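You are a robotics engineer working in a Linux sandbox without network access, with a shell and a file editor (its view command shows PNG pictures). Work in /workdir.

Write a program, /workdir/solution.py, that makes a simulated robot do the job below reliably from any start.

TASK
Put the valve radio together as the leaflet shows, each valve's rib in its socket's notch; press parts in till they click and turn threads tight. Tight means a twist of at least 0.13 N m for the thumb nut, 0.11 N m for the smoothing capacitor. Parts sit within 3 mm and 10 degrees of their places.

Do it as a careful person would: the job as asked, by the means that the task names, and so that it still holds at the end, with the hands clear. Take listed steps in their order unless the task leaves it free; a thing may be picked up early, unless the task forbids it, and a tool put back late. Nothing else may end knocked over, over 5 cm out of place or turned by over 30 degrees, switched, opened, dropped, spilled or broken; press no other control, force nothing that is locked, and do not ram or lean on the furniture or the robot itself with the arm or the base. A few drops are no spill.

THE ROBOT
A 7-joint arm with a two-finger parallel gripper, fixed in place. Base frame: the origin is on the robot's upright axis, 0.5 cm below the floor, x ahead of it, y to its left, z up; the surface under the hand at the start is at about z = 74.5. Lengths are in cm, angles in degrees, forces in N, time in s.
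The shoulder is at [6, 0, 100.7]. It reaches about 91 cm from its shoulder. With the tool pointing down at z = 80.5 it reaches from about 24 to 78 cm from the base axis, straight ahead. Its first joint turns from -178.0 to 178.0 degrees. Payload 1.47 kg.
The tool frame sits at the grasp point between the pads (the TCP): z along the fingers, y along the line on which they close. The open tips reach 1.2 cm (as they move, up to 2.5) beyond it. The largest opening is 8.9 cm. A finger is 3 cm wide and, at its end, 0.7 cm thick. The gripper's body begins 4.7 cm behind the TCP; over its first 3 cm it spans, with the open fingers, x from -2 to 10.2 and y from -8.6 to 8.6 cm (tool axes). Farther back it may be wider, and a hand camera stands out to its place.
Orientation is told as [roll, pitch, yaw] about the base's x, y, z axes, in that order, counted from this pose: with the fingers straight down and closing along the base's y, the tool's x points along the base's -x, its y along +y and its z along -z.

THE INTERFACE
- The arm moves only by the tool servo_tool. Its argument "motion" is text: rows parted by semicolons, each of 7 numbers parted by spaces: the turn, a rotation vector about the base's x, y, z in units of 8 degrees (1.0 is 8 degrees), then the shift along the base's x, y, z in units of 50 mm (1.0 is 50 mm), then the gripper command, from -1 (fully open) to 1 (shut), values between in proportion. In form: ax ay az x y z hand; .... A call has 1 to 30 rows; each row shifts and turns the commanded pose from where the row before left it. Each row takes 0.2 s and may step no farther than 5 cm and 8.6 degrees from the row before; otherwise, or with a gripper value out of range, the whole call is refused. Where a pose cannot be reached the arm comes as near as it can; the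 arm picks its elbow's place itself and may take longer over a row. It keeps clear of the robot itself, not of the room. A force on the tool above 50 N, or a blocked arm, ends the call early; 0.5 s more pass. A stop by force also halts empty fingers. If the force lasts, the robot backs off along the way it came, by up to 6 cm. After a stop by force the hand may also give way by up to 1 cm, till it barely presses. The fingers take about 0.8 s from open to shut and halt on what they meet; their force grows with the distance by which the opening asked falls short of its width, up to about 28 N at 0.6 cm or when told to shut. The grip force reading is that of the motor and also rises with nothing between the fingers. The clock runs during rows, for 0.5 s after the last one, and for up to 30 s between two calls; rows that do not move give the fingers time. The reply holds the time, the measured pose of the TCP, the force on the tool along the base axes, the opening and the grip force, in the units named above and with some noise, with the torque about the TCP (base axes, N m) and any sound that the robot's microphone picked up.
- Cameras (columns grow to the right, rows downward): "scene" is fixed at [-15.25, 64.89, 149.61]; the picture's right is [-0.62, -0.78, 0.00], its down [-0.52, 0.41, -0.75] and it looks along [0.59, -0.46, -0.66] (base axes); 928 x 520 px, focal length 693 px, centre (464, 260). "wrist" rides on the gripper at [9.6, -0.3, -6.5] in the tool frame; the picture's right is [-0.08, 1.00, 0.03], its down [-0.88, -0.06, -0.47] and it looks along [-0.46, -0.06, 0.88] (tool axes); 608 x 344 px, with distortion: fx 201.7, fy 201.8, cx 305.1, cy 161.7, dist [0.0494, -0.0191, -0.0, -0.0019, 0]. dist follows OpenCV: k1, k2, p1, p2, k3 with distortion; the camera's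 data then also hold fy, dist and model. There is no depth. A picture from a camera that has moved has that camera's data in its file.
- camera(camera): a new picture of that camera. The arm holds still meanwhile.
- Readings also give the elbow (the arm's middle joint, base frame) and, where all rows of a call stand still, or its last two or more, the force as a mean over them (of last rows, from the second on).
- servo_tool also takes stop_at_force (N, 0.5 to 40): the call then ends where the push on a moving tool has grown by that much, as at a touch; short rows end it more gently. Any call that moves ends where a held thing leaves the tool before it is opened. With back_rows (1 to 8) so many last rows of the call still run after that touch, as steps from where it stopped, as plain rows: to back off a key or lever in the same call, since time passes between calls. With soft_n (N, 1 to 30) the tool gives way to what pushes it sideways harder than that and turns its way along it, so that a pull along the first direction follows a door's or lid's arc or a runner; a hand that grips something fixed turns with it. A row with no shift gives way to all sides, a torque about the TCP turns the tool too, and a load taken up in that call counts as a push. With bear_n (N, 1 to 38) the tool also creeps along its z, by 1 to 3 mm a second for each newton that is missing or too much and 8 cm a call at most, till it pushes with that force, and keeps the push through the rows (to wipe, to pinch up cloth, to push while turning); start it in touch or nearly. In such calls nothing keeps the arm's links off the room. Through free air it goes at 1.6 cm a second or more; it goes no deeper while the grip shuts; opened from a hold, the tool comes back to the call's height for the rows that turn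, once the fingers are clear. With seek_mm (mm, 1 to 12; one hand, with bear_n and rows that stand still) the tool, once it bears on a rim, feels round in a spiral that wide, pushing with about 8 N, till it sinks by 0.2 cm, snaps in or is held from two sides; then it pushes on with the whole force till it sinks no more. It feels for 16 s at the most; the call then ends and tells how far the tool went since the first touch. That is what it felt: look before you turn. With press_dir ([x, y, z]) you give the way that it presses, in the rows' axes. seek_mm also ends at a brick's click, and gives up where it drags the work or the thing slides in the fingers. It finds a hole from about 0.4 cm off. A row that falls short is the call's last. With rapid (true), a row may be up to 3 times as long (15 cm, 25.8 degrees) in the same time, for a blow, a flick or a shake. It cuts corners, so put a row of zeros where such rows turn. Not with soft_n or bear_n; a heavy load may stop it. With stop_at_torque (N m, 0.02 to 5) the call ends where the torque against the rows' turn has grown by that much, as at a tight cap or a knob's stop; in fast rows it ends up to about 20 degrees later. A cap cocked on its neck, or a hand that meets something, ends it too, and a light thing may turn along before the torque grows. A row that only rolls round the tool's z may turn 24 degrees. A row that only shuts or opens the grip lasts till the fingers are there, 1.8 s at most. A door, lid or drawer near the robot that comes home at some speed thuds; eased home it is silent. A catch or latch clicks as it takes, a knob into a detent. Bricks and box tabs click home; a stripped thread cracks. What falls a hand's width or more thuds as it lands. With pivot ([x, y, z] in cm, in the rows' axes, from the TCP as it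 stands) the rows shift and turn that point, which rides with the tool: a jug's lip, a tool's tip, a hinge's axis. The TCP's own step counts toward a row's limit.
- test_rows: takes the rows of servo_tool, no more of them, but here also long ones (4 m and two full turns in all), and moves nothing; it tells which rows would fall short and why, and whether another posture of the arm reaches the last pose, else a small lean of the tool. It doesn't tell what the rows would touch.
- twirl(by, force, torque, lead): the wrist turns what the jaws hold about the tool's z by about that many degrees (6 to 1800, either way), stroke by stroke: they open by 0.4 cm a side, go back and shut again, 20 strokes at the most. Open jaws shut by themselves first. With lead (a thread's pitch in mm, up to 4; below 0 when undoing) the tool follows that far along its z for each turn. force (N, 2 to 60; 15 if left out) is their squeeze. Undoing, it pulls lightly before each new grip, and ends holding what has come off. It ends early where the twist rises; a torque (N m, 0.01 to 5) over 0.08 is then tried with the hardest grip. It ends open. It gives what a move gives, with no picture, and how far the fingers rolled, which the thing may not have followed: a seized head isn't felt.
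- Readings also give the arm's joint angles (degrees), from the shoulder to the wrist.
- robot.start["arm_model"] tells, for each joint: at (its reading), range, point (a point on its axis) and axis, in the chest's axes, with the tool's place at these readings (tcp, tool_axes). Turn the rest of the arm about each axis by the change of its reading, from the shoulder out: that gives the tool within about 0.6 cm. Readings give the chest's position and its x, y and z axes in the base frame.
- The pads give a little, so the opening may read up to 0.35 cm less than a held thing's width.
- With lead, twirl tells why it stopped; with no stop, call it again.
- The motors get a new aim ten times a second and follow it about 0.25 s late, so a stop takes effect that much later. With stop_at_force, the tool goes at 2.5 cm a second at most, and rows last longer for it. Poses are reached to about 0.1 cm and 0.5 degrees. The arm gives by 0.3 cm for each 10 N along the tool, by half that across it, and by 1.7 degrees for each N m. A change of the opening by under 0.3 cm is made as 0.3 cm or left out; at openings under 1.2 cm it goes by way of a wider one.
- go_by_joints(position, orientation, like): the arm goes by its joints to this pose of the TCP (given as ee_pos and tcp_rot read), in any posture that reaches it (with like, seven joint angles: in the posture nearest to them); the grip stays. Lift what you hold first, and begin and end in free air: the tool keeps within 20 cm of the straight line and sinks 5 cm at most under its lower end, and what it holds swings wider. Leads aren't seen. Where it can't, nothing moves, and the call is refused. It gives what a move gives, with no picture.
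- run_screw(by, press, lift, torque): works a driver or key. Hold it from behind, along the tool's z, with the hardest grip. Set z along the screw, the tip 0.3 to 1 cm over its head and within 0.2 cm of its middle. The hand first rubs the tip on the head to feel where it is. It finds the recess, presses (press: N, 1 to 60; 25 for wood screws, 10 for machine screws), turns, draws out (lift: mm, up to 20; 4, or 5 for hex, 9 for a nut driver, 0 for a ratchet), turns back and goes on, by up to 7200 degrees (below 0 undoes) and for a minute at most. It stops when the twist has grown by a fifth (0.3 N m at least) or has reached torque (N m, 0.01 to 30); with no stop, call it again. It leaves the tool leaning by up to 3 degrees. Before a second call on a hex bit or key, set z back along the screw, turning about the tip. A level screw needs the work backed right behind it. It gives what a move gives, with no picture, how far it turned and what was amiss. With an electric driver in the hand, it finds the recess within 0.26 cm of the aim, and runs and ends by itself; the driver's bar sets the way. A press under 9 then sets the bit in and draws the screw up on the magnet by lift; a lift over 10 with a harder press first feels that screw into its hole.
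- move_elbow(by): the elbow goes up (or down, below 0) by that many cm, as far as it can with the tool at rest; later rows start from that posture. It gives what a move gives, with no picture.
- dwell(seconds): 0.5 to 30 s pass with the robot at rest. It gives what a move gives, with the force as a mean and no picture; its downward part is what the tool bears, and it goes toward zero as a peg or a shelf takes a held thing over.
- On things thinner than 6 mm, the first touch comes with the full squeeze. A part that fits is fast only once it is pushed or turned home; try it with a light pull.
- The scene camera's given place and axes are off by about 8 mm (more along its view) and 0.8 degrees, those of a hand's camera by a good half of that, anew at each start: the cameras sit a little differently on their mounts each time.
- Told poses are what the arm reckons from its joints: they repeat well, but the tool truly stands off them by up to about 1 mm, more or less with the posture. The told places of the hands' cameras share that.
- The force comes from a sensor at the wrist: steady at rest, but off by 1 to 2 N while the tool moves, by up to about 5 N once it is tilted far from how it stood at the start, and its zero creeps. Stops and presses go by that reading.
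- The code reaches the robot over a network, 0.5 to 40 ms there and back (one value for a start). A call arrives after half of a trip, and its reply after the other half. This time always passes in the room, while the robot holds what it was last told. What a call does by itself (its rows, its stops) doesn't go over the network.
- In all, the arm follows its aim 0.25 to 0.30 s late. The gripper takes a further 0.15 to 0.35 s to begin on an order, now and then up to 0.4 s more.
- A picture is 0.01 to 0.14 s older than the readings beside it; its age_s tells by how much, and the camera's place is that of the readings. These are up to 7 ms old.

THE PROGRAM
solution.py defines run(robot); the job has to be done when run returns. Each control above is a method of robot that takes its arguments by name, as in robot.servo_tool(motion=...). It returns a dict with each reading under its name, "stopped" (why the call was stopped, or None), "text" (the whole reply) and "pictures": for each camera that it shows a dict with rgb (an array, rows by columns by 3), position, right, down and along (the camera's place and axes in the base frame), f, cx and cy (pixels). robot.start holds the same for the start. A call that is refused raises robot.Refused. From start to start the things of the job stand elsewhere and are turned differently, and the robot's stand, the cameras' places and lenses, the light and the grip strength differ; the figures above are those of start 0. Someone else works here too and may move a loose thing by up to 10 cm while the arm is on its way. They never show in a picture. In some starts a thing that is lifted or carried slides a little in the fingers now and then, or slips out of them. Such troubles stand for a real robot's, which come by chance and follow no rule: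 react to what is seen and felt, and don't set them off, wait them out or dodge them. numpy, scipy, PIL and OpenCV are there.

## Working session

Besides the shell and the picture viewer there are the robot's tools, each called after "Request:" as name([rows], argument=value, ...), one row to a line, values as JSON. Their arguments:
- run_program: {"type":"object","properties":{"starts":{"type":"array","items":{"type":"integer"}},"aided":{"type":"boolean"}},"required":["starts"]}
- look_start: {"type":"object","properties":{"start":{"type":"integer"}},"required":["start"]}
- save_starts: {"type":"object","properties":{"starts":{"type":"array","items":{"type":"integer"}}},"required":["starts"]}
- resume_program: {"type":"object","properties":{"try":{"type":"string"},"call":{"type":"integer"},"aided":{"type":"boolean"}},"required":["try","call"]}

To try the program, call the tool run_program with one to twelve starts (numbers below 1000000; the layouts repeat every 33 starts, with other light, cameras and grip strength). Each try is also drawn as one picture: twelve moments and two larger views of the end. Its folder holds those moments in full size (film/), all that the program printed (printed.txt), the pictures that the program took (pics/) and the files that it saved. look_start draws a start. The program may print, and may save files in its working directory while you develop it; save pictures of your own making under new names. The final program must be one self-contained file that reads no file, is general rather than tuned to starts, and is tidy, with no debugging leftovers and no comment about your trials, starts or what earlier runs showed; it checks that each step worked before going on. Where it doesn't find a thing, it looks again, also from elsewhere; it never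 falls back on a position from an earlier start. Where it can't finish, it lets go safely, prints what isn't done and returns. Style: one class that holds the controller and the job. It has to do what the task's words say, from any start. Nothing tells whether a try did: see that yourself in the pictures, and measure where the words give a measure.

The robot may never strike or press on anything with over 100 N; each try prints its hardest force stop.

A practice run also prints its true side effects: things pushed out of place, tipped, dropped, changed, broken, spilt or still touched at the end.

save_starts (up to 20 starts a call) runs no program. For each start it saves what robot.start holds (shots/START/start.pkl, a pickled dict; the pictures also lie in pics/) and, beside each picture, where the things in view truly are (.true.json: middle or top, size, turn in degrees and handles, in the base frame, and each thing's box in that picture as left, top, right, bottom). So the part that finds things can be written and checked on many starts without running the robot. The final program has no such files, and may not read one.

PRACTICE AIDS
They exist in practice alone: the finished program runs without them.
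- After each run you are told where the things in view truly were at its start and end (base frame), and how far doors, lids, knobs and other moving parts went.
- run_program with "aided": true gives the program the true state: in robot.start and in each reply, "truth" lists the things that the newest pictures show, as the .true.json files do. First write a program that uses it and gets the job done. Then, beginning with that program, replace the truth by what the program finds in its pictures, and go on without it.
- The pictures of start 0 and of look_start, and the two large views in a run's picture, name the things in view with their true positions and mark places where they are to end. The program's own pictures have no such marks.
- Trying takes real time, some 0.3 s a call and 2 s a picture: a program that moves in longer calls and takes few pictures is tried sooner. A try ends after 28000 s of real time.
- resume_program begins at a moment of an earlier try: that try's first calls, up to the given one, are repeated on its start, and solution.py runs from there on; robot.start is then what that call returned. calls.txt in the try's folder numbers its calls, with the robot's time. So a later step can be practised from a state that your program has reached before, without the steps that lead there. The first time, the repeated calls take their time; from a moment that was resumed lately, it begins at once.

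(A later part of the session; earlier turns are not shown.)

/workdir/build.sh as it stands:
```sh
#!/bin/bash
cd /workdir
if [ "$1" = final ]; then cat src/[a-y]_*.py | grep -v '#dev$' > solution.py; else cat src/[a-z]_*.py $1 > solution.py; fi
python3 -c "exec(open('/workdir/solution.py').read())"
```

```bash
cd /workdir && cat src/f_motion.py src/g_survey.py src/y_job.py src/z_dev.py dev/lib.py dev/mont.py
```

```text
# ---------------------------------------------------------------- the job

class RadioBuilder:
    """Holds the controller and the job. A step that goes wrong raises RuntimeError."""

    def __init__(self, robot):
        self.robot, self.state = robot, robot.start
        self.arm = arm_of(robot.start)
        self.shoulder = self.arm.points[0]
        self.lens = lens_of(robot.start["pictures"]["wrist"])
        self.eye_told = inv(self.tool) @ self.camera_pose(robot.start["pictures"]["wrist"])
        self.eye_fix = np.eye(4)
        self.gain = np.ones(3, np.float32)
        self.palette = palette_of(PAINTS["table"][0])
        self.table, self.scale, self.unknown_height = 74.5, 0.975, 30.0
        self.things, self.held, self.width = [], None, WIDEST

    # ---- readings

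    @property
    def tool(self):
        pose = shift(self.state["ee_pos"])
        pose[:3, :3] = Rotation.from_euler("xyz", self.state["tcp_rot"], degrees=True).as_matrix()
        return pose @ DOWN

    @property
    def joints(self):
        return np.array(self.state["joint angles"], float)

    @property
    def eye(self):
        return self.eye_told @ self.eye_fix

    @staticmethod
    def camera_pose(data):
        pose = shift(data["position"])
        pose[:3, :3] = np.c_[data["right"], data["down"], data["along"]]
        return pose

    # ---- planning

    def room(self, points, sizes, ignore=(), slack=0.0):
        """The least room that rows of balls have; the table may be nearer by the slack."""
        gaps = points[..., 2] - sizes - self.table - self.unknown_height + slack
        low, high = points.min((0, 1)) - 10, points.max((0, 1)) + 10
        for thing in self.things:
            model = MODELS[thing.kind]
            middle = apply(thing.pose, model.middle * self.scale)
            far = norm(middle - np.clip(middle, low, high)) > norm(model.high - model.middle)
            if not (far or thing is self.held or any(thing is other for other in ignore)):
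                local = apply(inv(thing.pose @ grow(self.scale)), points)
                gaps = np.minimum(gaps, gap_to(model, local, sizes / self.scale) * self.scale)
        return gaps.min(1)

    def hand_room(self, poses, width=None, ignore=(), slack=0.0):
        """The room round the hand at poses; all but the fingers' ends are given some to spare."""
        balls = hand_balls(self.width if width is None else width, self.eye[:3, 3])
        points = balls[:, :3] @ poses[:, :3, :3].swapaxes(1, 2) + poses[:, None, :3, 3]
        sizes = balls[:, 3] + 0.3 * (balls[:, 3] > 1.2)
        column = norm(points[..., :2] - self.shoulder[:2]) - sizes
        column -= np.where(points[..., 2] > self.shoulder[2] - 12, 14, 8)
        return np.minimum(self.room(points, sizes, ignore, slack), column.min(1))

    def load_room(self, poses, ignore=(), slack=0.0):
        if self.held is None:
            return np.full(len(poses), np.inf)
        points = MODELS[self.held.kind].points
        points = apply(self.held.grip, points[::len(points) // 70 + 1] * self.scale)
        points = points @ poses[:, :3, :3].swapaxes(1, 2) + poses[:, None, :3, 3]
        return self.room(points, 0.0, ignore, slack)

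    def arm_room(self, joints):
        return self.room(*arm_balls(self.arm, joints)) - 1.0

    def body_room(self, poses, joints):
        return np.min([self.hand_room(poses), self.load_room(poses), self.arm_room(joints)], 0)

    def choose(self, poses, costs, room_of, need, wish=1.5):
        """The cheapest of the tool's poses that has room and is within reach, or None."""
        best, order = None, np.argsort(costs)
        for first in range(0, len(order), 150):
            batch = order[first:first + 150]
            if costs[batch[0]] >= (best.cost if best else np.inf):
                break
            room = room_of(poses[batch])
            batch, room = batch[room > need], room[room > need]
            if not len(batch):
                continue
            joints, reached = inverse(self.arm, poses[batch])
            total = costs[batch] + strain(joints) + np.abs(joints - self.joints).max(1) / 300
            total += 2 * np.clip((wish - room) / (wish - need), 0, 1) ** 2
            total[~reached | (self.arm_room(joints) < 0.5)] = np.inf
            if total.min() < (best.cost if best else np.inf):
                at = total.argmin()
                best = Record(index=batch[at], pose=poses[batch[at]], joints=joints[at], cost=total[at])
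        return best

    # ---- moving

    def command(self, control, **arguments):
        try:
            self.state = getattr(self.robot, control)(**arguments)
        except self.robot.Refused as refusal:
            raise RuntimeError(f"{control} was refused: {refusal}") from refusal
        return self.state["stopped"]

    def run_rows(self, rows, jaw=None, **options):
        """Sends rows of turn (degrees) and shift (cm); tells why they stopped, if they did."""
        jaw = (1.0 if self.held else 1 - 2 * self.width / WIDEST) if jaw is None else jaw
        for first in range(0, len(rows), 30):
            text = "; ".join(" ".join(f"{value:.5f}" for value in (*row[:3] / 8, *row[3:] / 5, jaw))
                             for row in rows[first:first + 30])
            if self.command("servo_tool", motion=text, **options):
                break
        return self.state["stopped"]

    def rows_through(self, goals, step=4.0, swing=8.0):
        rows = []
        for a, b in zip([self.tool] + goals, goals):
            whole = np.r_[turn_between(a, b), (b - a)[:3, 3]]
            count = int(max(norm(whole[:3]) / swing, norm(whole[3:]) / step)) + 1
            rows += [whole / count] * count
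        return rows

    def glide(self, *goals, step=4.0, swing=8.0, **options):
        """Moves in straight lines through free air."""
        if self.run_rows(self.rows_through(list(goals), step, swing), **options):
            raise RuntimeError(f"a move was stopped: {self.state['stopped']}")

    def line_is_free(self, goals, joints):
        """Whether straight lines through the goals have room and end in about that posture."""
        poses = np.concatenate([blend(a, b, np.linspace(0, 1, 10))
                                for a, b in zip([self.tool] + goals, goals)])
        seeds = np.linspace(self.joints, joints, len(poses))
        along, reached = inverse(self.arm, poses, seeds)
        if not reached[2:].all() or np.abs(np.diff(along, axis=0)).max() > 16:
            return False
        room = self.body_room(poses, along)
        return room.min() > min(room[0] - 0.1, room[-1] - 0.1, 1.5)

    def raised(self, pose, height=11.0):
        """The pose lifted till the hand and its load are that high over the table."""
        lowest = (apply(pose, hand_balls(self.width, self.eye[:3, 3])[:, :3])[:, 2] - 1.5).min()
        if self.held:
            points = apply(pose @ self.held.grip, MODELS[self.held.kind].points * self.scale)
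            lowest = min(lowest, points[:, 2].min())
        rise = max(0.0, self.table + height - lowest)
        out = (pose[:3, 3] - 24.7 * pose[:3, 2] - self.shoulder) * (1, 1, 0)
        return shift(rise * (Z - 0.3 * (norm(out) > 62) * unit(out))) @ pose

    def swing_to(self, pose, joints):
        angles = Rotation.from_matrix((pose @ DOWN)[:3, :3]).as_euler("xyz", degrees=True)
        if self.command("go_by_joints", position=pose[:3, 3].tolist(), orientation=angles.tolist(),
                        like=joints.tolist()):
            raise RuntimeError(f"a move was stopped: {self.state['stopped']}")

    def travel(self, goal, joints):
        """Takes the tool to a pose in free air: straight if it can, else over everything."""
        near = np.abs(joints - self.joints).max() < 75
        if near and self.line_is_free([goal], joints):
            return self.glide(goal)
        for height in (9, 14, 19, 25, 32, 40):
            ends = np.array([self.raised(self.tool, height), self.raised(goal, height)])
            if near and self.line_is_free([*ends, goal], joints):
                return self.glide(*ends, goal)
            postures, reached = inverse(self.arm, ends, np.array([self.joints, joints]))
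            path = np.linspace(*postures, 40)
            room = self.body_room(forward(self.arm, path)[0], path)
            if reached[1] and room.min() > min(2.2, room[0] - 0.1 if height > 30 else 2.2):
                if norm((ends[0] - self.tool)[:3, 3]) > 0.3:
                    self.glide(ends[0])
                self.swing_to(ends[1], postures[1])
                if norm((goal - self.tool)[:3, 3]) > 0.3:
                    self.glide(goal)
                return None
        raise RuntimeError("no free way for the arm")

    # ---- looking

    def snap(self):
        """A picture of the hand camera, with a mask of what the fingers leave open."""
        data = self.robot.camera(camera="wrist")["pictures"]["wrist"]
        picture = Record(lens=self.lens, rgb=data["rgb"], told=self.camera_pose(data),
                         hand=hand_model(self.state["opening"]))
        return self.develop(picture)

    def develop(self, picture):
        """Applies what is known of the camera's mount and colour cast to a picture."""
        picture.pose, picture.image = picture.told @ self.eye_fix, picture.rgb * self.gain
        owner = cast([(picture.hand, inv(self.eye))], self.lens.rays.reshape(-1, 3))[2]
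        free = np.float32(owner < 0).reshape(self.lens.rays.shape[:2])
        picture.open = np.pad(cv2.resize(free, self.lens.size)[2:-2, 2:-2], 2)
        return picture

    def look_at(self, target, distance, bearing=0.0, slant=0.0, spin=None, strict=1.0):
        """Takes a picture from about that distance, bearing and slant off the upright."""
        more, swerve, tilt, roll = combos((0, 3, 7, 12), (0, -18, 18, -36, 36),
                                          (0, -18, 18, -36, 36), range(0, 360, 30))
        cameras = (shift(target) @ turn(Z, bearing) @ turn(Y, slant + tilt) @ turn(X, swerve)
                   @ shift((distance + more)[:, None] * Z) @ turn(Z, roll) @ DOWN @ turn(X, -5))
        poses = cameras @ inv(self.eye)
        costs = strict * (more / 5 + np.hypot(swerve, tilt) / 20) + (lean(-poses[:, :3, 2]) / 60) ** 2
        if spin is not None:
            costs += np.abs(wrap(heading(poses[:, :3, 0]) - spin)) / 60
        choice = self.choose(poses, costs, self.hand_room, 1.5, 2.4)
        if choice is None:
            raise RuntimeError("no place to look from")
        self.travel(choice.pose, choice.joints)
        self.run_rows([np.zeros(6)])
        return self.snap()

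    def around(self, picture, thing):
        """What may hide a thing in a picture, or lie behind it."""
        others = [other for other in self.things if other is not thing and other is not self.held
                  and norm((other.pose - thing.pose)[:3, 3]) < 32]
        scene = [(MODELS[other.kind], inv(picture.pose) @ other.pose @ grow(self.scale))
                 for other in others]
        if self.held and self.held is not thing:
            scene.append((MODELS[self.held.kind], inv(self.eye) @ self.held.grip @ grow(self.scale)))
        return scene + [(picture.hand, inv(self.eye))]

    # ---- finding the things

    def spot_at(self, radius, bearing):
        """The point of the table at that distance and bearing from the shoulder."""
        return np.r_[self.shoulder[:2], self.table] + radius * turn(Z, bearing)[:3, 0]

    def calibrate(self, pictures, reaches):
        """Fits the chassis's place and size, the table's height and the camera's mount at once."""
        pose, scale = self.chassis.pose, self.scale

        def mount(x):
            return shift(x[5:8]) @ turn(x[8:11])

        def place(x, picture):
            moved = shift(x[:3]) @ pose @ turn(Z, x[3])
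            return inv(picture.told @ mount(x)) @ moved @ grow(scale + x[4])

        fit = fit_edges(pictures, MODELS["chassis"], place,
                        [self.around(picture, self.chassis) for picture in pictures],
                        [1, 1, 1, 3, 0.03, 0.2, 0.2, 0.2, 0.3, 0.3, 0.3], self.palette, reaches)
        self.chassis.pose = shift(fit.x[:3]) @ pose @ turn(Z, fit.x[3])
        self.table, self.scale, self.eye_fix = self.chassis.pose[2, 3], scale + fit.x[4], mount(fit.x)
        for picture in pictures:
            self.develop(picture)
        log("calibrate", fit.support, fit.x, fit.doubt * 10)  #dev
        return fit.support

    def balance(self, pictures):
        """Takes the colour cast from the grey deck, then the colour of the table round it."""
        grid = level_grid((0, 0), 24, 0.5, 0)
        edge = (np.abs(grid[..., :2]) - (18, 10)).max(-1)
        grid[edge < 0, 2] = DECK
        plan, weight = plan_view(pictures, [np.float32(picture.rgb) for picture in pictures],
                                 apply(self.chassis.pose, grid * self.scale))
        self.gain = np.float32(PAINTS["deck"][0] / np.median(plan[(edge < -1) & (weight > 0.01)], 0))
        self.palette = palette_of(np.median(plan[(edge > 3) & (edge < 9) & (weight > 0.01)], 0) * self.gain)
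        for picture in pictures:
            self.develop(picture)

    def find_chassis(self):
        pictures = []
        for radius, bearings in ((40, (60, 15, -30)), (52, (-55, -10, 35, 80))):
            pictures += [self.look_at(self.spot_at(radius, bearing), 44) for bearing in bearings]
            score, pose = spot_chassis(pictures, self.shoulder, self.table, self.palette)
            log("chassis", score, pose[:3, 3], heading(pose[:3, 0]))  #dev
            if score > 0.5:
                break
        else:
            raise RuntimeError("the chassis was not found")
        self.chassis = Record(kind="chassis", pose=pose)
        self.things = [self.chassis]
        self.balance(pictures)
        self.calibrate(pictures, (5, 3, 2))
        keep("high", pictures)  #dev
        pose, along = self.chassis.pose, heading(self.chassis.pose[:3, 0])
        fronts = [self.look_at(apply(pose, (side * 4, 14, 8)), 42, along - 90 + side * 25, 40)
                  for side in (1, 0, -1)]
        score, sheet = spot_leaflet(fronts, pose)
        self.things.append(Record(kind="leaflet", pose=sheet))
        self.unknown_height = 9.0
        close = [self.look_at(apply(pose, (x, 1, DECK)), 19, along + bearing, slant, along + spin)
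                 for x, bearing, slant, spin in ((-7, 225, 40, 225), (-3, 180, 20, 180), (0, 90, 25, 90),
                                                 (3, 0, 20, 0), (5, -45, 40, -45))]
        self.balance(close)
        if self.calibrate(pictures + fronts + close, (8, 5, 3, 2)) < 0.3:
            raise RuntimeError("the chassis does not look as it should")
        self.things[1].pose = spot_leaflet(fronts, self.chassis.pose)[1]
        log("leaflet", score, inv(self.chassis.pose) @ self.things[1].pose[:, 3])  #dev
        keep("fronts", fronts); keep("close", close)  #dev
        return pictures

    def build(self):
        high = self.find_chassis()
        spots = [self.spot_at(34, b) for b in range(-75, 120, 35)] + [self.spot_at(60, b) for b in range(110, -90, -21)]
        plan, w = plan_view(high, [p.image for p in high], np.array(spots)[:, None] + level_grid((0, 0), 10, 2, 0).reshape(-1, 3))
        on = (norm((tones(plan) - tones(self.palette.colours[0])) * (0.3, 1, 1)) < 0.2).mean(1)
        log("on table", on)
        low = []
        for spot, o in zip(spots, on):
            if o > 0.15:
                try: low.append(self.look_at(spot, 26))
                except RuntimeError as e: log(e)
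        keep("low", low); keep_state(self)


def run(robot):
    RadioBuilder(robot).build()
import pickle as _pk, time as _tm
_T0 = _tm.time(); _LOG = [None]; _B = [None]; _N = [0]
np.set_printoptions(precision=2, suppress=True, linewidth=200)
def log(*a):
    if _LOG[0] is None: print(*[round(float(x), 2) if isinstance(x, (float, np.floating)) else x for x in a]); return
    print("[%d %.0f/%.0f]" % (_N[0], _B[0].state["t"], _tm.time() - _T0), *[round(float(x), 2) if isinstance(x, (float, np.floating)) else x for x in a], file=_LOG[0], flush=True)
def keep(name, pictures):
    if _LOG[0]: _pk.dump([Record(rgb=p.rgb, told=p.told, hand=p.hand) for p in pictures], open(name + ".pkl", "wb"))
def keep_state(b, name="state"):
    if _LOG[0]: _pk.dump({k: v for k, v in b.__dict__.items() if k not in ("robot",)}, open(name + ".pkl", "wb"))
class _Spy:
    def __init__(s, r): s._r = r; s.start = r.start; s.Refused = r.Refused
    def __getattr__(s, n):
        def call(**k):
            _N[0] += 1
            r = getattr(s._r, n)(**k)
            if r.get("stopped"): log("STOPPED", n, r["stopped"])
            return r
        return call
def run(robot):
    _LOG[0] = open("log.txt", "w"); _B[0] = b = RadioBuilder(_Spy(robot))
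    b.build(); log("end"); print("real %.0f cpu %.0f" % (_tm.time() - _T0, _tm.process_time()))
import glob, pickle, json, os, sys, time
sys.path.insert(0,'/workdir/dev'); os.chdir('/workdir')
from mont import mont
_src=''.join(open(f).read() for f in sorted(glob.glob('/workdir/src/[a-z]_*.py')))
open('/tmp/all_src.py','w').write(_src)
exec(compile(_src,'/tmp/all_src.py','exec'))
np.set_printoptions(precision=2,suppress=True,linewidth=170)
def gam(im,g=0.7): return (255*(np.clip(im,0,255)/255.)**g).astype(np.uint8)
def draw_fit(p,e,sc=3,box=None,pose=None):
    px=e.pixels if pose is None else project(p.lens,apply(pose,e.points))
    if box is None:
        c=(px.min(0)+px.max(0))/2; h=max((px.max(0)-px.min(0)).max()/2+8,15); box=(c[0]-h,c[1]-h,2*h,2*h); sc=sc*100/(2*h)
    M=np.array([[sc,0,-box[0]*sc],[0,sc,-box[1]*sc]],float)
    im=cv2.warpAffine(gam(p.image),M,(int(round(box[2]*sc)),int(round(box[3]*sc))),flags=cv2.INTER_CUBIC)
    for a,b,w,n in zip(px,e.found,e.weight,e.across):
        good=w>0.3 and abs((a-b)@n)<1
        cv2.circle(im,tuple(np.round((M@[*a,1])*4).astype(int)),4,(0,255,0) if good else (255,0,255),-1,cv2.LINE_AA,2)
    return im
import sys, pickle, numpy as np, cv2
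def load(f):
    if f.endswith('.pkl'):
        r = pickle.load(open(f,'rb')); return list(r['pictures'].values())[-1]['rgb']
    return cv2.imread(f)[..., ::-1]
def mont(ims, cols, out='v/m.png', scale=1, flip=False, gain=1.0, labels=None):
    o=[]
    for i,im in enumerate(ims):
        if im.ndim==2: im=np.repeat(im[...,None],3,2)
        if flip: im=im[::-1,::-1]
        im=np.clip(im.astype(np.float32)*gain,0,255).astype(np.uint8)
        if scale!=1: im=cv2.resize(im,None,fx=scale,fy=scale,interpolation=cv2.INTER_CUBIC if scale>1 else cv2.INTER_AREA)
        im=np.ascontiguousarray(im)
        if labels: cv2.putText(im,str(labels[i]),(2,12),0,0.42,(0,255,255),1)
        o.append(im)
    h=max(i.shape[0] for i in o); w=max(i.shape[1] for i in o)
    rows=-(-len(o)//cols); M=np.zeros((rows*h,cols*w,3),np.uint8)
    for i,im in enumerate(o): M[i//cols*h:i//cols*h+im.shape[0], i%cols*w:i%cols*w+im.shape[1]]=im
    cv2.imwrite(out,M[...,::-1])
if __name__=='__main__':
    cols,scale,flip,gain=int(sys.argv[1]),float(sys.argv[2]),int(sys.argv[3]),float(sys.argv[4])
    mont([load(f) for f in sys.argv[5:]],cols,scale=scale,flip=flip,gain=gain,labels=[f.split('/')[-1] for f in sys.argv[5:]])
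```

View /workdir/start0/pics/000_scene.png

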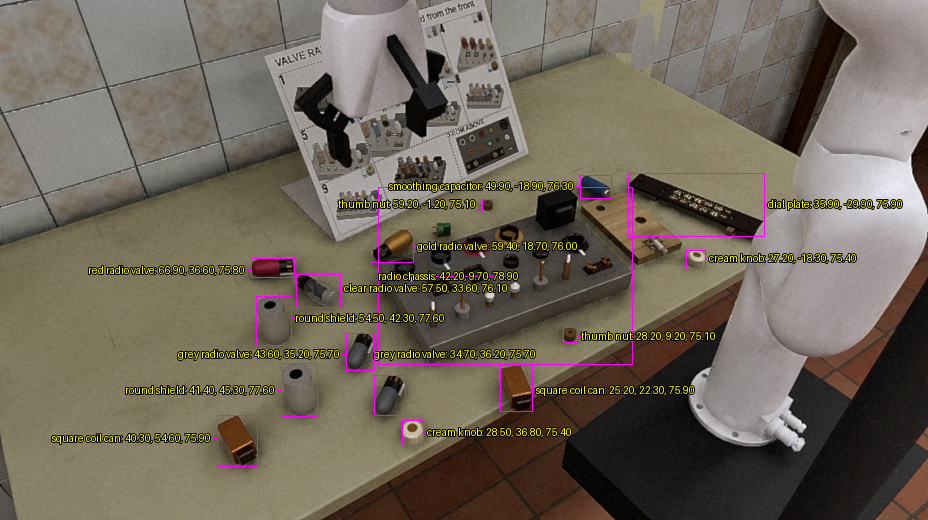

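```bash
cd /workdir && ls runs runs/008_start7 shots/0 shots/0/pics && cat runs/008_start7/log.txt && cat shots/0/pics/*scene.true.json | head -c 3500; ./build.sh
```

```text
runs:
002_start1
005_start0
006_start0
007_start23
008_start19
008_start7

runs/008_start7:
calls.txt
close.pkl
film
film.png
fronts.pkl
high.pkl
log.txt
low.pkl
pics
printed.txt
solution.py
state.pkl

shots/0:
pics
start.pkl

shots/0/pics:
000_scene.json
000_scene.png
000_scene.true.json
000_wrist.json
000_wrist.png
000_wrist.true.json
[9 12/7] chassis 0.8 [34.78 35.32 74.5 ] -36.0
[9 12/7] calibrate 0.84 [-0.15 -0.21  0.46 -0.63 -0.02  0.17 -0.1   0.01  0.03  0.06 -0.22] [1.81 2.23 3.54 2.52 0.07 1.37 1.84 1.97 1.75 1.17 2.42]
[33 42/24] calibrate 0.87 [ 0.05 -0.02 -0.61 -0.11  0.    0.14 -0.41  0.57 -0.32  0.19 -0.12] [0.04 0.04 0.23 0.37 0.01 0.11 0.17 0.24 0.25 0.25 0.29]
[33 42/25] leaflet 0.97 [14.98 20.21  0.    1.  ]
[33 42/25] on table [0.   0.09 0.47 0.82 0.79 0.12 0.25 0.93 0.85 0.82 0.77 0.76 0.85 0.05 0.   0.  ]
[63 70/42] end
{"time_s": 0.0, "things": [{"name": "radio chassis", "centre": [42.2, 9.7, 78.9], "size": [34.1, 18.9, 8.9], "yaw": -102.0, "tilt": 0, "foot_top_z": [74.5, 83.4], "box": [378, 187, 632, 364]}, {"name": "round shield", "centre": [54.5, 42.3, 77.6], "size": [3.6, 3.6, 6.2], "yaw": -120.0, "tilt": 0, "foot_top_z": [74.5, 80.7], "box": [256, 296, 291, 345]}, {"name": "round shield", "centre": [41.4, 45.3, 77.6], "size": [3.6, 3.6, 6.2], "yaw": -58.0, "tilt": 0, "foot_top_z": [74.5, 80.7], "box": [281, 363, 317, 416]}, {"name": "dial plate", "centre": [35.9, -29.9, 75.9], "size": [24.6, 4.5, 0.5], "yaw": 14.0, "tilt": 0, "foot_top_z": [75.7, 76.2], "box": [628, 173, 764, 236]}, {"name": "grey radio valve", "centre": [34.7, 36.2, 75.7], "size": [2.5, 2.7, 5.5], "yaw":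 -137.0, "tilt": 89, "foot_top_z": [74.1, 77.3], "box": [374, 375, 405, 415]}, {"name": "grey radio valve", "centre": [43.6, 35.2, 75.7], "size": [2.5, 2.7, 5.5], "yaw": -140.0, "tilt": 89, "foot_top_z": [73.8, 77.5], "box": [346, 333, 374, 370]}, {"name": "red radio valve", "centre": [66.9, 36.6, 75.8], "size": [2.8, 2.9, 6.4], "yaw": 155.0, "tilt": 87, "foot_top_z": [73.7, 78.0], "box": [251, 258, 294, 277]}, {"name": "gold radio valve", "centre": [59.4, 18.7, 76.0], "size": [3.1, 3.1, 7.2], "yaw": 9.0, "tilt": 90, "foot_top_z": [74.2, 77.9], "box": [371, 229, 413, 262]}, {"name": "clear radio valve", "centre": [57.5, 33.6, 76.1], "size": [3.4, 3.4, 8.1], "yaw": -48.0, "tilt": 83, "foot_top_z": [73.6, 78.6], "box": [296, 274, 340, 307]}, {"name": "square coil can", "centre": [25.2, 22.3, 75.9], "size": [2.8, 2.8, 5.7], "yaw": 166.0, "tilt": 90, "foot_top_z": [74.5, 77.3], "box": [500, 365, 532, 411]}, {"name": "cream knob", "centre": [27.2, -18.3, 75.4], "size": [2.6, 2.6, 1.8], "yaw": -160.0, "tilt": 0, "foot_top_z": [74.5, 76.3], "box": [686, 250, 705, 269]}, {"name": "thumb nut", "centre": [59.2, -1.2, 75.1], "size": [1.7, 1.7, 1.1], "yaw": 54.0, "tilt": 0, "foot_top_z": [74.5, 75.6], "box": [482, 199, 493, 211]}, {"name": "square coil can", "centre": [40.3, 54.6, 75.9], "size": [2.8, 2.8, 5.7], "yaw": 178.0, "tilt": 90, "foot_top_z": [74.5, 77.3], "box": [217, 415, 257, 466]}, {"name": "cream knob", "centre": [28.5, 36.8, 75.4], "size": [2.6, 2.6, 1.8], "yaw": 80.0, "tilt": 0, "foot_top_z": [74.5, 76.3], "box": [402, 420, 423, 445]}, {"name": "thumb nut", "centre": [28.2, 9.2, 75.1], "size": [1.7, 1.7, 1.1], "yaw": -62.0, "tilt": 0, "foot_top_z": [74.5, 75.6], "box": [563, 327, 577, 342]}, {"name": "smoothing capacitor", "centre": [49.9, -18.9, 76.3], "size": [2.6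, 2.6, 6.3], "yaw": -11.0, "tilt": 100, "foot_top_z": [74.5, 78.2], "box": [580, 175, 611, 198]}]}
```

Request:
run_program(starts=[0,1,2,3,4,5,6,8,9,10,11,12])

```text
start 0: the program ran to its end; ended at 74 s after 69 calls; force stops 0; side effects: none; picture: runs/009_start0/film.png
truly, at the start (base frame, cm): radio chassis middle [42.2, 9.7, 78.9], turned -102.0 degrees; round shield middle [54.5, 42.3, 77.6], turned -120.0 degrees; round shield middle [41.4, 45.3, 77.6], turned -58.0 degrees; dial plate middle [35.9, -29.9, 75.9], turned 14.0 degrees; grey radio valve middle [34.7, 36.2, 75.7], turned -137.0 degrees; grey radio valve middle [43.6, 35.2, 75.7], turned -140.0 degrees; red radio valve middle [66.9, 36.6, 75.8], turned 155.0 degrees; gold radio valve middle [59.4, 18.7, 76.0], turned 9.0 degrees; clear radio valve middle [57.5, 33.6, 76.1], turned -48.0 degrees; square coil can middle [25.2, 22.3, 75.9], turned 166.0 degrees; cream knob middle [27.2, -18.3, 75.4], turned -160.0 degrees; thumb nut middle [59.2, -1.2, 75.1], turned 54.0 degrees; square coil can middle [40.3, 54.6, 75.9], turned 178.0 degrees; cream knob middle [28.5, 36.8, 75.4], turned 80.0 degrees; thumb nut middle [28.2, 9.2, 75.1], turned -62.0 degrees; smoothing capacitor middle [49.9, -18.9, 76.3], turned -11.0 degrees
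truly, at the end (base frame, cm): radio chassis middle [42.2, 9.7, 78.9], turned -102.0 degrees; round shield middle [54.5, 42.3, 77.6], turned -120.0 degrees; round shield middle [41.4, 45.3, 77.6], turned -58.0 degrees; dial plate middle [35.9, -29.9, 75.9], turned 14.0 degrees; grey radio valve middle [34.7, 36.2, 75.7], turned -137.0 degrees; grey radio valve middle [43.6, 35.2, 75.7], turned -140.0 degrees; red radio valve middle [66.9, 36.6, 75.8], turned 155.0 degrees; gold radio valve middle [59.4, 18.7, 76.0], turned 9.0 degrees; clear radio valve middle [57.5, 33.6, 76.1], turned -48.0 degrees; square coil can middle [25.2, 22.3, 75.9], turned 166.0 degrees; cream knob middle [27.2, -18.3, 75.4], turned -160.0 degrees; thumb nut middle [59.2, -1.2, 75.1], turned 54.0 degrees; square coil can middle [40.3, 54.6, 75.9], turned 178.0 degrees; cream knob middle [28.5, 36.8, 75.4], turned 80.0 degrees; thumb nut middle [28.2, 9.2, 75.1], turned -62.0 degrees; smoothing capacitor middle [49.9, -18.9, 76.3], turned -11.0 degrees
real 79 cpu 4

start 1: the program ran to its end; ended at 74 s after 65 calls; force stops 0; side effects: none; picture: runs/009_start1/film.png
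truly, at the start (base frame, cm): radio chassis middle [54.0, 3.4, 79.1], turned -86.0 degrees; round shield middle [70.8, 14.1, 77.7], turned 140.0 degrees; round shield middle [66.4, 28.7, 77.7], turned -93.0 degrees; dial plate middle [62.0, -39.1, 76.0], turned 43.0 degrees; grey radio valve middle [70.4, 4.1, 75.7], turned -68.0 degrees; grey radio valve middle [45.6, 38.7, 75.7], turned -175.0 degrees; red radio valve middle [59.0, 32.7, 75.9], turned -77.0 degrees; gold radio valve middle [69.4, 37.9, 76.1], turned -149.0 degrees; clear radio valve middle [54.9, 48.8, 76.1], turned -30.0 degrees; square coil can middle [44.1, 25.1, 76.0], turned 69.0 degrees; cream knob middle [59.4, 27.2, 75.5], turned -33.0 degrees; thumb nut middle [40.3, 4.8, 75.1], turned 20.0 degrees; square coil can middle [71.5, 50.0, 76.0], turned -152.0 degrees; cream knob middle [45.6, 52.2, 75.5], turned -107.0 degrees; thumb nut middle [41.7, -23.9, 75.1], turned -62.0 degrees; smoothing capacitor middle [39.6, -14.8, 75.9], turned -57.0 degrees
truly, at the end (base frame, cm): radio chassis middle [54.0, 3.4, 79.1], turned -86.0 degrees; round shield middle [70.8, 14.1, 77.7], turned 140.0 degrees; round shield middle [66.4, 28.7, 77.7], turned -93.0 degrees; dial plate middle [62.0, -39.1, 76.0], turned 43.0 degrees; grey radio valve middle [70.4, 4.1, 75.7], turned -68.0 degrees; gold radio valve middle [69.4, 37.9, 76.1], turned -149.0 degrees; clear radio valve middle [54.9, 48.8, 76.1], turned -30.0 degrees; thumb nut middle [40.3, 4.8, 75.1], turned 20.0 degrees; square coil can middle [71.5, 50.0, 76.0], turned -152.0 degrees; cream knob middle [45.6, 52.2, 75.5], turned -107.0 degrees; thumb nut middle [41.7, -23.9, 75.1], turned -62.0 degrees; smoothing capacitor middle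 [39.6, -14.8, 75.9], turned -57.0 degrees; voltage link middle [67.4, -14.1, 75.8], turned 133.0 degrees; cartridge fuse middle [47.5, -24.2, 77.0], turned -82.0 degrees; dial rest middle [62.4, -39.1, 75.2], turned 22.0 degrees; parts block middle [53.7, -23.3, 75.8], turned -82.0 degrees
real 75 cpu 4

start 2: the program ran to its end; ended at 71 s after 68 calls; force stops 0; side effects: none; picture: runs/009_start2/film.png
truly, at the start (base frame, cm): radio chassis middle [46.7, 3.9, 77.9], turned -110.0 degrees; round shield middle [65.3, 19.7, 76.6], turned 86.0 degrees; round shield middle [38.3, 32.5, 76.6], turned 105.0 degrees; dial plate middle [40.4, -32.4, 75.0], turned -4.0 degrees; grey radio valve middle [42.9, 45.5, 74.7], turned 104.0 degrees; grey radio valve middle [34.5, 23.2, 74.7], turned 21.0 degrees; red radio valve middle [54.5, 27.6, 74.8], turned 90.0 degrees; gold radio valve middle [31.3, 16.4, 75.0], turned 65.0 degrees; clear radio valve middle [63.8, 41.3, 75.1], turned -66.0 degrees; square coil can middle [44.0, 53.4, 74.9], turned 80.0 degrees; cream knob middle [28.7, 4.1, 74.4], turned 39.0 degrees; thumb nut middle [30.2, -1.0, 74.1], turned 30.0 degrees; square coil can middle [45.1, 31.4, 74.9], turned 68.0 degrees; cream knob middle [59.7, 31.8, 74.4], turned 141.0 degrees; thumb nut middle [26.6, -34.5, 74.1], turned -71.0 degrees; smoothing capacitor middle [58.8, -17.8, 74.8], turned 77.0 degrees
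truly, at the end (base frame, cm): radio chassis middle [46.7, 3.9, 77.9], turned -110.0 degrees; round shield middle [65.3, 19.7, 76.6], turned 86.0 degrees; round shield middle [38.3, 32.5, 76.6], turned 105.0 degrees; dial plate middle [40.4, -32.4, 75.0], turned -4.0 degrees; grey radio valve middle [42.9, 45.5, 74.7], turned 104.0 degrees; grey radio valve middle [34.5, 23.2, 74.7], turned 21.0 degrees; red radio valve middle [54.5, 27.6, 74.8], turned 90.0 degrees; gold radio valve middle [31.3, 16.4, 75.0], turned 65.0 degrees; clear radio valve middle [63.8, 41.3, 75.1], turned -66.0 degrees; square coil can middle [44.0, 53.4, 74.9], turned 80.0 degrees; cream knob middle [28.7, 4.1, 74.4], turned 39.0 degrees; thumb nut middle [30.2, -1.0, 74.1], turned 30.0 degrees; square coil can middle [45.1, 31.4, 74.9], turned 68.0 degrees; cream knob middle [59.7, 31.8, 74.4], turned 141.0 degrees; thumb nut middle [26.6, -34.5, 74.1], turned -71.0 degrees; smoothing capacitor middle [58.8, -17.8, 74.8], turned 77.0 degrees
real 75 cpu 4

start 3: the program ran to its end; ended at 81 s after 71 calls; force stops 0; side effects: none; picture: runs/009_start3/film.png
truly, at the start (base frame, cm): radio chassis middle [38.9, 15.9, 78.3], turned -79.0 degrees; round shield middle [28.0, 38.4, 77.0], turned 4.0 degrees; round shield middle [48.8, 60.8, 77.0], turned -79.0 degrees; dial plate middle [50.3, -17.9, 75.2], turned 21.0 degrees; grey radio valve middle [43.8, 52.8, 75.0], turned 20.0 degrees; grey radio valve middle [26.8, 58.4, 75.0], turned 96.0 degrees; red radio valve middle [30.8, 51.6, 75.2], turned 44.0 degrees; gold radio valve middle [22.3, 46.4, 75.4], turned -92.0 degrees; clear radio valve middle [18.5, 61.2, 75.4], turned 42.0 degrees;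 square coil can middle [21.0, 17.0, 75.3], turned -171.0 degrees; cream knob middle [20.2, 37.7, 74.7], turned 48.0 degrees; thumb nut middle [33.4, -16.4, 74.4], turned -34.0 degrees; square coil can middle [39.2, 40.6, 75.3], turned 174.0 degrees; cream knob middle [23.0, 33.6, 74.7], turned -76.0 degrees; thumb nut middle [28.3, 2.0, 74.4], turned -54.0 degrees; smoothing capacitor middle [54.4, 8.5, 75.2], turned -72.0 degrees
truly, at the end (base frame, cm): radio chassis middle [38.9, 15.9, 78.3], turned -79.0 degrees; round shield middle [28.0, 38.4, 77.0], turned 4.0 degrees; round shield middle [48.8, 60.8, 77.0], turned -79.0 degrees; dial plate middle [50.3, -17.9, 75.2], turned 21.0 degrees; grey radio valve middle [43.8, 52.8, 75.0], turned 20.0 degrees; grey radio valve middle [26.8, 58.4, 75.0], turned 96.0 degrees; red radio valve middle [30.8, 51.6, 75.2], turned 44.0 degrees; gold radio valve middle [22.3, 46.4, 75.4], turned -92.0 degrees; clear radio valve middle [18.5, 61.2, 75.4], turned 42.0 degrees; square coil can middle [21.0, 17.0, 75.3], turned -171.0 degrees; cream knob middle [20.2, 37.7, 74.7], turned 48.0 degrees; thumb nut middle [33.4, -16.4, 74.4], turned -34.0 degrees; square coil can middle [39.2, 40.6, 75.3], turned 174.0 degrees; cream knob middle [23.0, 33.6, 74.7], turned -76.0 degrees; thumb nut middle [28.3, 2.0, 74.4], turned -54.0 degrees; smoothing capacitor middle [54.4, 8.5, 75.2], turned -72.0 degrees
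real 77 cpu 4

start 4: the program ran to its end; ended at 76 s after 68 calls; force stops 0; side effects: none; picture: runs/009_start4/film.png
truly, at the start (base frame, cm): radio chassis middle [45.8, 9.8, 79.5], turned -95.0 degrees; round shield middle [53.6, 35.3, 78.1], turned 115.0 degrees; round shield middle [48.1, 60.5, 78.1], turned 134.0 degrees; dial plate middle [48.4, -29.3, 76.3], turned -178.0 degrees; grey radio valve middle [63.2, 25.4, 76.1], turned 156.0 degrees; grey radio valve middle [33.9, 34.1, 76.1], turned 138.0 degrees; red radio valve middle [40.9, 40.6, 76.2], turned -55.0 degrees; gold radio valve middle [61.7, 10.6, 76.4], turned 49.0 degrees; clear radio valve middle [36.2, 60.5, 76.5], turned -113.0 degrees; square coil can middle [60.3, 49.9, 76.3], turned 7.0 degrees; cream knob middle [51.7, 53.3, 75.8], turned -138.0 degrees; thumb nut middle [58.3, -13.0, 75.4], turned -87.0 degrees; square coil can middle [55.1, 43.3, 76.3], turned -10.0 degrees; cream knob middle [47.4, 43.2, 75.8], turned -141.0 degrees; thumb nut middle [31.1, -7.3, 75.4], turned -82.0 degrees; smoothing capacitor middle [62.6, -0.2, 76.2], turned -118.0 degrees
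truly, at the end (base frame, cm): radio chassis middle [45.8, 9.8, 79.5], turned -95.0 degrees; dial plate middle [48.4, -29.3, 76.3], turned -178.0 degrees; gold radio valve middle [61.7, 10.6, 76.4], turned 49.0 degrees; thumb nut middle [58.3, -13.0, 75.4], turned -87.0 degrees; thumb nut middle [31.1, -7.3, 75.4], turned -82.0 degrees; smoothing capacitor middle [62.6, -0.2, 76.2], turned -118.0 degrees; voltage link middle [31.9, 7.6, 76.1], turned 16.0 degrees; cartridge fuse middle [39.8, -15.9, 77.3], turned -91.0 degrees; dial rest middle [48.3, -29.1, 75.5], turned 2.0 degrees; parts block middle [46.3, -16.0, 76.1], turned -91.0 degrees
real 82 cpu 4

start 5: the program ran to its end; ended at 73 s after 69 calls; force stops 0; side effects: none; picture: runs/009_start5/film.png
truly, at the start (base frame, cm): radio chassis middle [46.0, -1.6, 78.0], turned -88.0 degrees; round shield middle [62.4, -0.1, 76.6], turned 103.0 degrees; round shield middle [71.3, 33.9, 76.6], turned -82.0 degrees; dial plate middle [46.5, -38.1, 74.9], turned -174.0 degrees; grey radio valve middle [52.1, 45.4, 74.6], turned 59.0 degrees; grey radio valve middle [51.4, 28.5, 74.6], turned -24.0 degrees; red radio valve middle [32.9, 26.6, 74.8], turned 173.0 degrees; gold radio valve middle [61.4, 28.0, 75.0], turned 74.0 degrees; clear radio valve middle [31.4, 15.9, 75.1], turned 12.0 degrees; square coil can middle [42.5, 39.2, 74.9], turned -24.0 degrees; cream knob middle [45.7, 18.9, 74.3], turned 74.0 degrees; thumb nut middle [27.1, -41.9, 74.0], turned -83.0 degrees; square coil can middle [44.9, 29.6, 74.9], turned -37.0 degrees; cream knob middle [28.0, -32.7, 74.3], turned -171.0 degrees; thumb nut middle [52.0, 20.2, 74.0], turned -59.0 degrees; smoothing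 capacitor middle [27.7, -15.8, 74.8], turned -175.0 degrees
truly, at the end (base frame, cm): radio chassis middle [46.0, -1.6, 78.0], turned -88.0 degrees; round shield middle [71.3, 33.9, 76.6], turned -82.0 degrees; dial plate middle [46.5, -38.1, 74.9], turned -174.0 degrees; grey radio valve middle [52.1, 45.4, 74.6], turned 59.0 degrees; grey radio valve middle [51.4, 28.5, 74.6], turned -24.0 degrees; red radio valve middle [32.9, 26.6, 74.8], turned 173.0 degrees; gold radio valve middle [61.4, 28.0, 75.0], turned 74.0 degrees; clear radio valve middle [31.4, 15.9, 75.1], turned 12.0 degrees; square coil can middle [42.5, 39.2, 74.9], turned -24.0 degrees; cream knob middle [45.7, 18.9, 74.3], turned 74.0 degrees; thumb nut middle [27.1, -41.9, 74.0], turned -83.0 degrees; square coil can middle [44.9, 29.6, 74.9], turned -37.0 degrees; cream knob middle [28.0, -32.7, 74.3], turned -171.0 degrees; thumb nut middle [52.0, 20.2, 74.0], turned -59.0 degrees; smoothing capacitor middle [27.7, -15.8, 74.8], turned -175.0 degrees; voltage link middle [28.0, -4.2, 74.7], turned 26.0 degrees
real 73 cpu 4

start 6: the program ran to its end; ended at 73 s after 69 calls; force stops 0; side effects: none; picture: runs/009_start6/film.png
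truly, at the start (base frame, cm): radio chassis middle [40.1, 14.7, 77.9], turned -84.0 degrees; round shield middle [21.8, 51.5, 76.5], turned -117.0 degrees; round shield middle [50.0, 62.0, 76.5], turned -95.0 degrees; dial plate middle [56.2, -23.8, 74.8], turned -169.0 degrees; grey radio valve middle [61.3, 20.3, 74.6], turned 33.0 degrees; grey radio valve middle [30.4, 61.8, 74.6], turned 125.0 degrees; red radio valve middle [54.8, 45.1, 74.7], turned -35.0 degrees; gold radio valve middle [23.5, 21.1, 74.9], turned 157.0 degrees; clear radio valve middle [37.8, 41.9, 75.0], turned 160.0 degrees; square coil can middle [60.0, 37.5, 74.8], turned 29.0 degrees; cream knob middle [27.4, 42.9, 74.2], turned 167.0 degrees; thumb nut middle [28.3, 35.1, 73.9], turned -132.0 degrees; square coil can middle [59.9, 56.0, 74.8], turned 157.0 degrees; cream knob middle [61.9, 13.3, 74.2], turned -79.0 degrees; thumb nut middle [57.3, 4.3, 73.9], turned -170.0 degrees; smoothing capacitor middle [63.7, -12.2, 74.7], turned -142.0 degrees
truly, at the end (base frame, cm): radio chassis middle [40.1, 14.7, 77.9], turned -84.0 degrees; round shield middle [21.8, 51.5, 76.5], turned -117.0 degrees; round shield middle [50.0, 62.0, 76.5], turned -95.0 degrees; dial plate middle [56.2, -23.8, 74.8], turned -169.0 degrees; grey radio valve middle [61.3, 20.3, 74.6], turned 33.0 degrees; grey radio valve middle [30.4, 61.8, 74.6], turned 125.0 degrees; red radio valve middle [54.8, 45.1, 74.7], turned -35.0 degrees; gold radio valve middle [23.5, 21.1, 74.9], turned 157.0 degrees; clear radio valve middle [37.8, 41.9, 75.0], turned 160.0 degrees; square coil can middle [60.0, 37.5, 74.8], turned 29.0 degrees; cream knob middle [27.4, 42.9, 74.2], turned 167.0 degrees; thumb nut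 middle [28.3, 35.1, 73.9], turned -132.0 degrees; square coil can middle [59.9, 56.0, 74.8], turned 157.0 degrees; cream knob middle [61.9, 13.3, 74.2], turned -79.0 degrees; thumb nut middle [57.3, 4.3, 73.9], turned -170.0 degrees; smoothing capacitor middle [63.7, -12.2, 74.7], turned -142.0 degrees
real 74 cpu 4

start 8: the program ran to its end; ended at 69 s after 61 calls; force stops 0; side effects: none; picture: runs/009_start8/film.png
truly, at the start (base frame, cm): radio chassis middle [29.8, 38.4, 79.8], turned -59.0 degrees; round shield middle [10.6, 77.5, 78.3], turned -64.0 degrees; round shield middle [32.4, 70.8, 78.3], turned -136.0 degrees; dial plate middle [52.7, 7.0, 76.4], turned 34.0 degrees; grey radio valve middle [41.5, 51.4, 76.3], turned -87.0 degrees; grey radio valve middle [-0.1, 68.8, 76.3], turned 3.0 degrees; red radio valve middle [11.5, 66.0, 76.4], turned 31.0 degrees; gold radio valve middle [10.7, 41.7, 76.6], turned -19.0 degrees; clear radio valve middle [21.5, 78.1, 76.7], turned -37.0 degrees; square coil can middle [45.5, 44.6, 76.5], turned 56.0 degrees; cream knob middle [22.5, 61.7, 75.9], turned 156.0 degrees; thumb nut middle [16.5, 33.7, 75.6], turned -107.0 degrees; square coil can middle [6.0, 57.1, 76.5], turned 0.0 degrees; cream knob middle [36.2, 61.9, 75.9], turned -130.0 degrees; thumb nut middle [31.8, 10.3, 75.6], turned -100.0 degrees; smoothing capacitor middle [50.2, 36.9, 76.4], turned -18.0 degrees
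truly, at the end (base frame, cm): radio chassis middle [29.8, 38.4, 79.8], turned -59.0 degrees; round shield middle [10.6, 77.5, 78.3], turned -64.0 degrees; round shield middle [32.4, 70.8, 78.3], turned -136.0 degrees; dial plate middle [52.7, 7.0, 76.4], turned 34.0 degrees; grey radio valve middle [41.5, 51.4, 76.3], turned -87.0 degrees; grey radio valve middle [-0.1, 68.8, 76.3], turned 3.0 degrees; red radio valve middle [11.5, 66.0, 76.4], turned 31.0 degrees; gold radio valve middle [10.7, 41.7, 76.6], turned -19.0 degrees; clear radio valve middle [21.5, 78.1, 76.7], turned -37.0 degrees; square coil can middle [45.5, 44.6, 76.5], turned 56.0 degrees; cream knob middle [22.5, 61.7, 75.9], turned 156.0 degrees; thumb nut middle [16.5, 33.7, 75.6], turned -107.0 degrees; square coil can middle [6.0, 57.1, 76.5], turned 0.0 degrees; cream knob middle [36.2, 61.9, 75.9], turned -130.0 degrees; thumb nut middle [31.8, 10.3, 75.6], turned -100.0 degrees; smoothing capacitor middle [50.2, 36.9, 76.4], turned -18.0 degrees
real 66 cpu 4

start 9: the program ran to its end; ended at 81 s after 70 calls; force stops 0; side effects: none; picture: runs/009_start9/film.png
truly, at the start (base frame, cm): radio chassis middle [43.1, 5.9, 78.8], turned -92.0 degrees; round shield middle [37.8, 44.4, 77.4], turned 147.0 degrees; round shield middle [53.7, 49.6, 77.4], turned -169.0 degrees; dial plate middle [51.7, -33.1, 75.5], turned -164.0 degrees; grey radio valve middle [27.9, 14.6, 75.3], turned -101.0 degrees; grey radio valve middle [46.4, 39.9, 75.3], turned 14.0 degrees; red radio valve middle [68.3, 37.8, 75.4], turned 95.0 degrees; gold radio valve middle [59.3, 30.3, 75.7], turned -179.0 degrees; clear radio valve middle [59.3, 19.4, 75.8], turned -97.0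 degrees; square coil can middle [50.5, 29.5, 75.5], turned -4.0 degrees; cream knob middle [31.7, 27.5, 75.0], turned 15.0 degrees; thumb nut middle [29.6, -9.6, 74.6], turned -118.0 degrees; square coil can middle [38.7, 30.1, 75.5], turned -147.0 degrees; cream knob middle [31.5, 34.5, 75.0], turned -124.0 degrees; thumb nut middle [40.8, -42.1, 74.6], turned -75.0 degrees; smoothing capacitor middle [29.2, -20.0, 75.4], turned -79.0 degrees
truly, at the end (base frame, cm): radio chassis middle [43.1, 5.9, 78.8], turned -92.0 degrees; round shield middle [37.8, 44.4, 77.4], turned 147.0 degrees; round shield middle [53.7, 49.6, 77.4], turned -169.0 degrees; dial plate middle [51.7, -33.1, 75.5], turned -164.0 degrees; grey radio valve middle [27.9, 14.6, 75.3], turned -101.0 degrees; grey radio valve middle [46.4, 39.9, 75.3], turned 14.0 degrees; red radio valve middle [68.3, 37.8, 75.4], turned 95.0 degrees; gold radio valve middle [59.3, 30.3, 75.7], turned -179.0 degrees; clear radio valve middle [59.3, 19.4, 75.8], turned -97.0 degrees; square coil can middle [50.5, 29.5, 75.5], turned -4.0 degrees; cream knob middle [31.7, 27.5, 75.0], turned 15.0 degrees; thumb nut middle [29.6, -9.6, 74.6], turned -118.0 degrees; square coil can middle [38.7, 30.1, 75.5], turned -147.0 degrees; cream knob middle [31.5, 34.5, 75.0], turned -124.0 degrees; thumb nut middle [40.8, -42.1, 74.6], turned -75.0 degrees; smoothing capacitor middle [29.2, -20.0, 75.4], turned -79.0 degrees
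real 85 cpu 4

start 10: the program ran to its end; ended at 65 s after 54 calls; force stops 0; side effects: none; picture: runs/009_start10/film.png
truly, at the start (base frame, cm): radio chassis middle [49.4, -29.0, 79.5], turned -128.0 degrees; round shield middle [46.4, -9.9, 78.1], turned -48.0 degrees; round shield middle [72.5, -5.1, 78.1], turned 165.0 degrees; dial plate middle [27.6, -60.3, 76.4], turned -30.0 degrees; grey radio valve middle [59.8, -5.5, 76.2], turned 67.0 degrees; grey radio valve middle [75.9, -10.8, 76.1], turned 151.0 degrees; red radio valve middle [78.8, 9.8, 76.3], turned 42.0 degrees; gold radio valve middle [70.6, -26.8, 76.5], turned -110.0 degrees; clear radio valve middle [87.8, -12.7, 76.6], turned 109.0 degrees; square coil can middle [66.4, -11.8, 76.4], turned -178.0 degrees; cream knob middle [81.3, -0.3, 75.9], turned 8.0 degrees; thumb nut middle [28.4, -49.7, 75.5], turned -38.0 degrees; square coil can middle [64.5, -0.8, 76.4], turned 157.0 degrees; cream knob middle [74.1, 2.2, 75.9], turned 76.0 degrees; thumb nut middle [33.2, -26.8, 75.5], turned 168.0 degrees; smoothing capacitor middle [29.3, -30.7, 76.3], turned 117.0 degrees
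truly, at the end (base frame, cm): radio chassis middle [49.4, -29.0, 79.5], turned -128.0 degrees; round shield middle [46.4, -9.9, 78.1], turned -48.0 degrees; round shield middle [72.5, -5.1, 78.1], turned 165.0 degrees; dial plate middle [27.6, -60.3, 76.4], turned -30.0 degrees; grey radio valve middle [75.9, -10.8, 76.1], turned 151.0 degrees; red radio valve middle [78.8, 9.8, 76.3], turned 42.0 degrees; gold radio valve middle [70.6, -26.8, 76.5], turned -110.0 degrees; clear radio valve middle [87.8, -12.7, 76.6], turned 109.0 degrees; cream knob middle [81.3, -0.3, 75.9], turned 8.0 degrees; thumb nut middle [28.4, -49.7, 75.5], turned -38.0 degrees; thumb nut middle [33.2, -26.8, 75.5], turned 168.0 degrees; smoothing capacitor middle [29.3, -30.7, 76.3], turned 117.0 degrees; cartridge fuse middle [34.9, -50.1, 77.3], turned -130.0 degrees; dial rest middle [27.6, -60.3, 75.6], turned -30.0 degrees; parts block middle [39.7, -54.1, 76.2], turned -130.0 degrees
real 63 cpu 4

start 11: the program ran to its end; ended at 66 s after 66 calls; force stops 0; side effects: none; picture: runs/009_start11/film.png
truly, at the start (base frame, cm): radio chassis middle [37.7, 18.6, 79.4], turned -88.0 degrees; round shield middle [43.6, 66.0, 78.1], turned 137.0 degrees; round shield middle [29.3, 62.6, 78.1], turned -81.0 degrees; dial plate middle [41.6, -22.5, 76.4], turned 17.0 degrees; grey radio valve middle [54.7, 33.1, 77.7], turned -38.0 degrees; grey radio valve middle [63.1, 46.3, 76.1], turned 96.0 degrees; red radio valve middle [58.6, 39.8, 76.2], turned 71.0 degrees; gold radio valve middle [55.2, 61.7, 76.4], turned 130.0 degrees; clear radio valve middle [42.6, 41.6, 76.5], turned -83.0 degrees; square coil can middle [49.7, 50.8, 76.3], turned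 -169.0 degrees; cream knob middle [33.7, -15.4, 75.8], turned -95.0 degrees; thumb nut middle [34.0, 42.7, 75.5], turned -92.0 degrees; square coil can middle [39.6, 54.3, 76.3], turned -92.0 degrees; cream knob middle [32.1, -7.4, 75.8], turned -2.0 degrees; thumb nut middle [34.9, 52.3, 75.5], turned 109.0 degrees; smoothing capacitor middle [56.2, 21.6, 76.2], turned 87.0 degrees
truly, at the end (base frame, cm): radio chassis middle [37.7, 18.6, 79.4], turned -88.0 degrees; round shield middle [43.6, 66.0, 78.1], turned 137.0 degrees; round shield middle [29.3, 62.6, 78.1], turned -81.0 degrees; dial plate middle [41.6, -22.5, 76.4], turned 17.0 degrees; grey radio valve middle [54.7, 33.1, 77.7], turned -38.0 degrees; grey radio valve middle [63.1, 46.3, 76.1], turned 96.0 degrees; red radio valve middle [58.6, 39.8, 76.2], turned 71.0 degrees; gold radio valve middle [55.2, 61.7, 76.4], turned 130.0 degrees; clear radio valve middle [42.6, 41.6, 76.5], turned -83.0 degrees; square coil can middle [49.7, 50.8, 76.3], turned -169.0 degrees; cream knob middle [33.7, -15.4, 75.8], turned -95.0 degrees; thumb nut middle [34.0, 42.7, 75.5], turned -92.0 degrees; square coil can middle [39.6, 54.3, 76.3], turned -92.0 degrees; cream knob middle [32.1, -7.4, 75.8], turned -2.0 degrees; thumb nut middle [34.9, 52.3, 75.5], turned 109.0 degrees; smoothing capacitor middle [56.2, 21.6, 76.2], turned 87.0 degrees
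real 68 cpu 4

start 12: the program ran to its end; ended at 77 s after 74 calls; force stops 0; side effects: none; picture: runs/009_start12/film.png
truly, at the start (base frame, cm): radio chassis middle [37.8, -1.7, 79.1], turned -93.0 degrees; round shield middle [49.1, 32.1, 77.8], turned -161.0 degrees; round shield middle [68.9, 18.1, 77.8], turned -33.0 degrees; dial plate middle [36.6, -40.8, 76.0], turned -13.0 degrees; grey radio valve middle [54.0, 21.0, 75.7], turned -36.0 degrees; grey radio valve middle [37.9, 32.7, 75.7], turned 0.0 degrees; red radio valve middle [63.1, 21.6, 75.9], turned -10.0 degrees; gold radio valve middle [41.6, 22.3, 76.1], turned 11.0 degrees; clear radio valve middle [60.8, 11.9, 76.1], turned -7.0 degrees; square coil can middle [46.0, 39.4, 76.0], turned 158.0 degrees; cream knob middle [42.8, 30.0, 75.4], turned -15.0 degrees; thumb nut middle [32.9, 20.5, 75.1], turned 174.0 degrees; square coil can middle [64.1, 38.2, 76.0], turned -127.0 degrees; cream knob middle [60.5, -22.7, 75.4], turned 90.0 degrees; thumb nut middle [61.4, -8.3, 75.1], turned 131.0 degrees; smoothing capacitor middle [57.7, 0.5, 75.9], turned -95.0 degrees
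truly, at the end (base frame, cm): radio chassis middle [37.8, -1.7, 79.1], turned -93.0 degrees; round shield middle [49.1, 32.1, 77.8], turned -161.0 degrees; round shield middle [68.9, 18.1, 77.8], turned -33.0 degrees; dial plate middle [36.6, -40.8, 76.0], turned -13.0 degrees; grey radio valve middle [54.0, 21.0, 75.7], turned -36.0 degrees; grey radio valve middle [37.9, 32.7, 75.7], turned 0.0 degrees; red radio valve middle [63.1, 21.6, 75.9], turned -10.0 degrees; gold radio valve middle [41.6, 22.3, 76.1], turned 11.0 degrees; clear radio valve middle [60.8, 11.9, 76.1], turned -7.0 degrees; square coil can middle [46.0, 39.4, 76.0], turned 158.0 degrees; cream knob middle [42.8, 30.0, 75.4], turned -15.0 degrees; thumb nut middle [32.9, 20.5, 75.1], turned 174.0 degrees; square coil can middle [64.1, 38.2, 76.0], turned -127.0 degrees; cream knob middle [60.5, -22.7, 75.4], turned 90.0 degrees; thumb nut middle [61.4, -8.3, 75.1], turned 131.0 degrees; smoothing capacitor middle [57.7, 0.5, 75.9], turned -95.0 degrees
real 88 cpu 5
```

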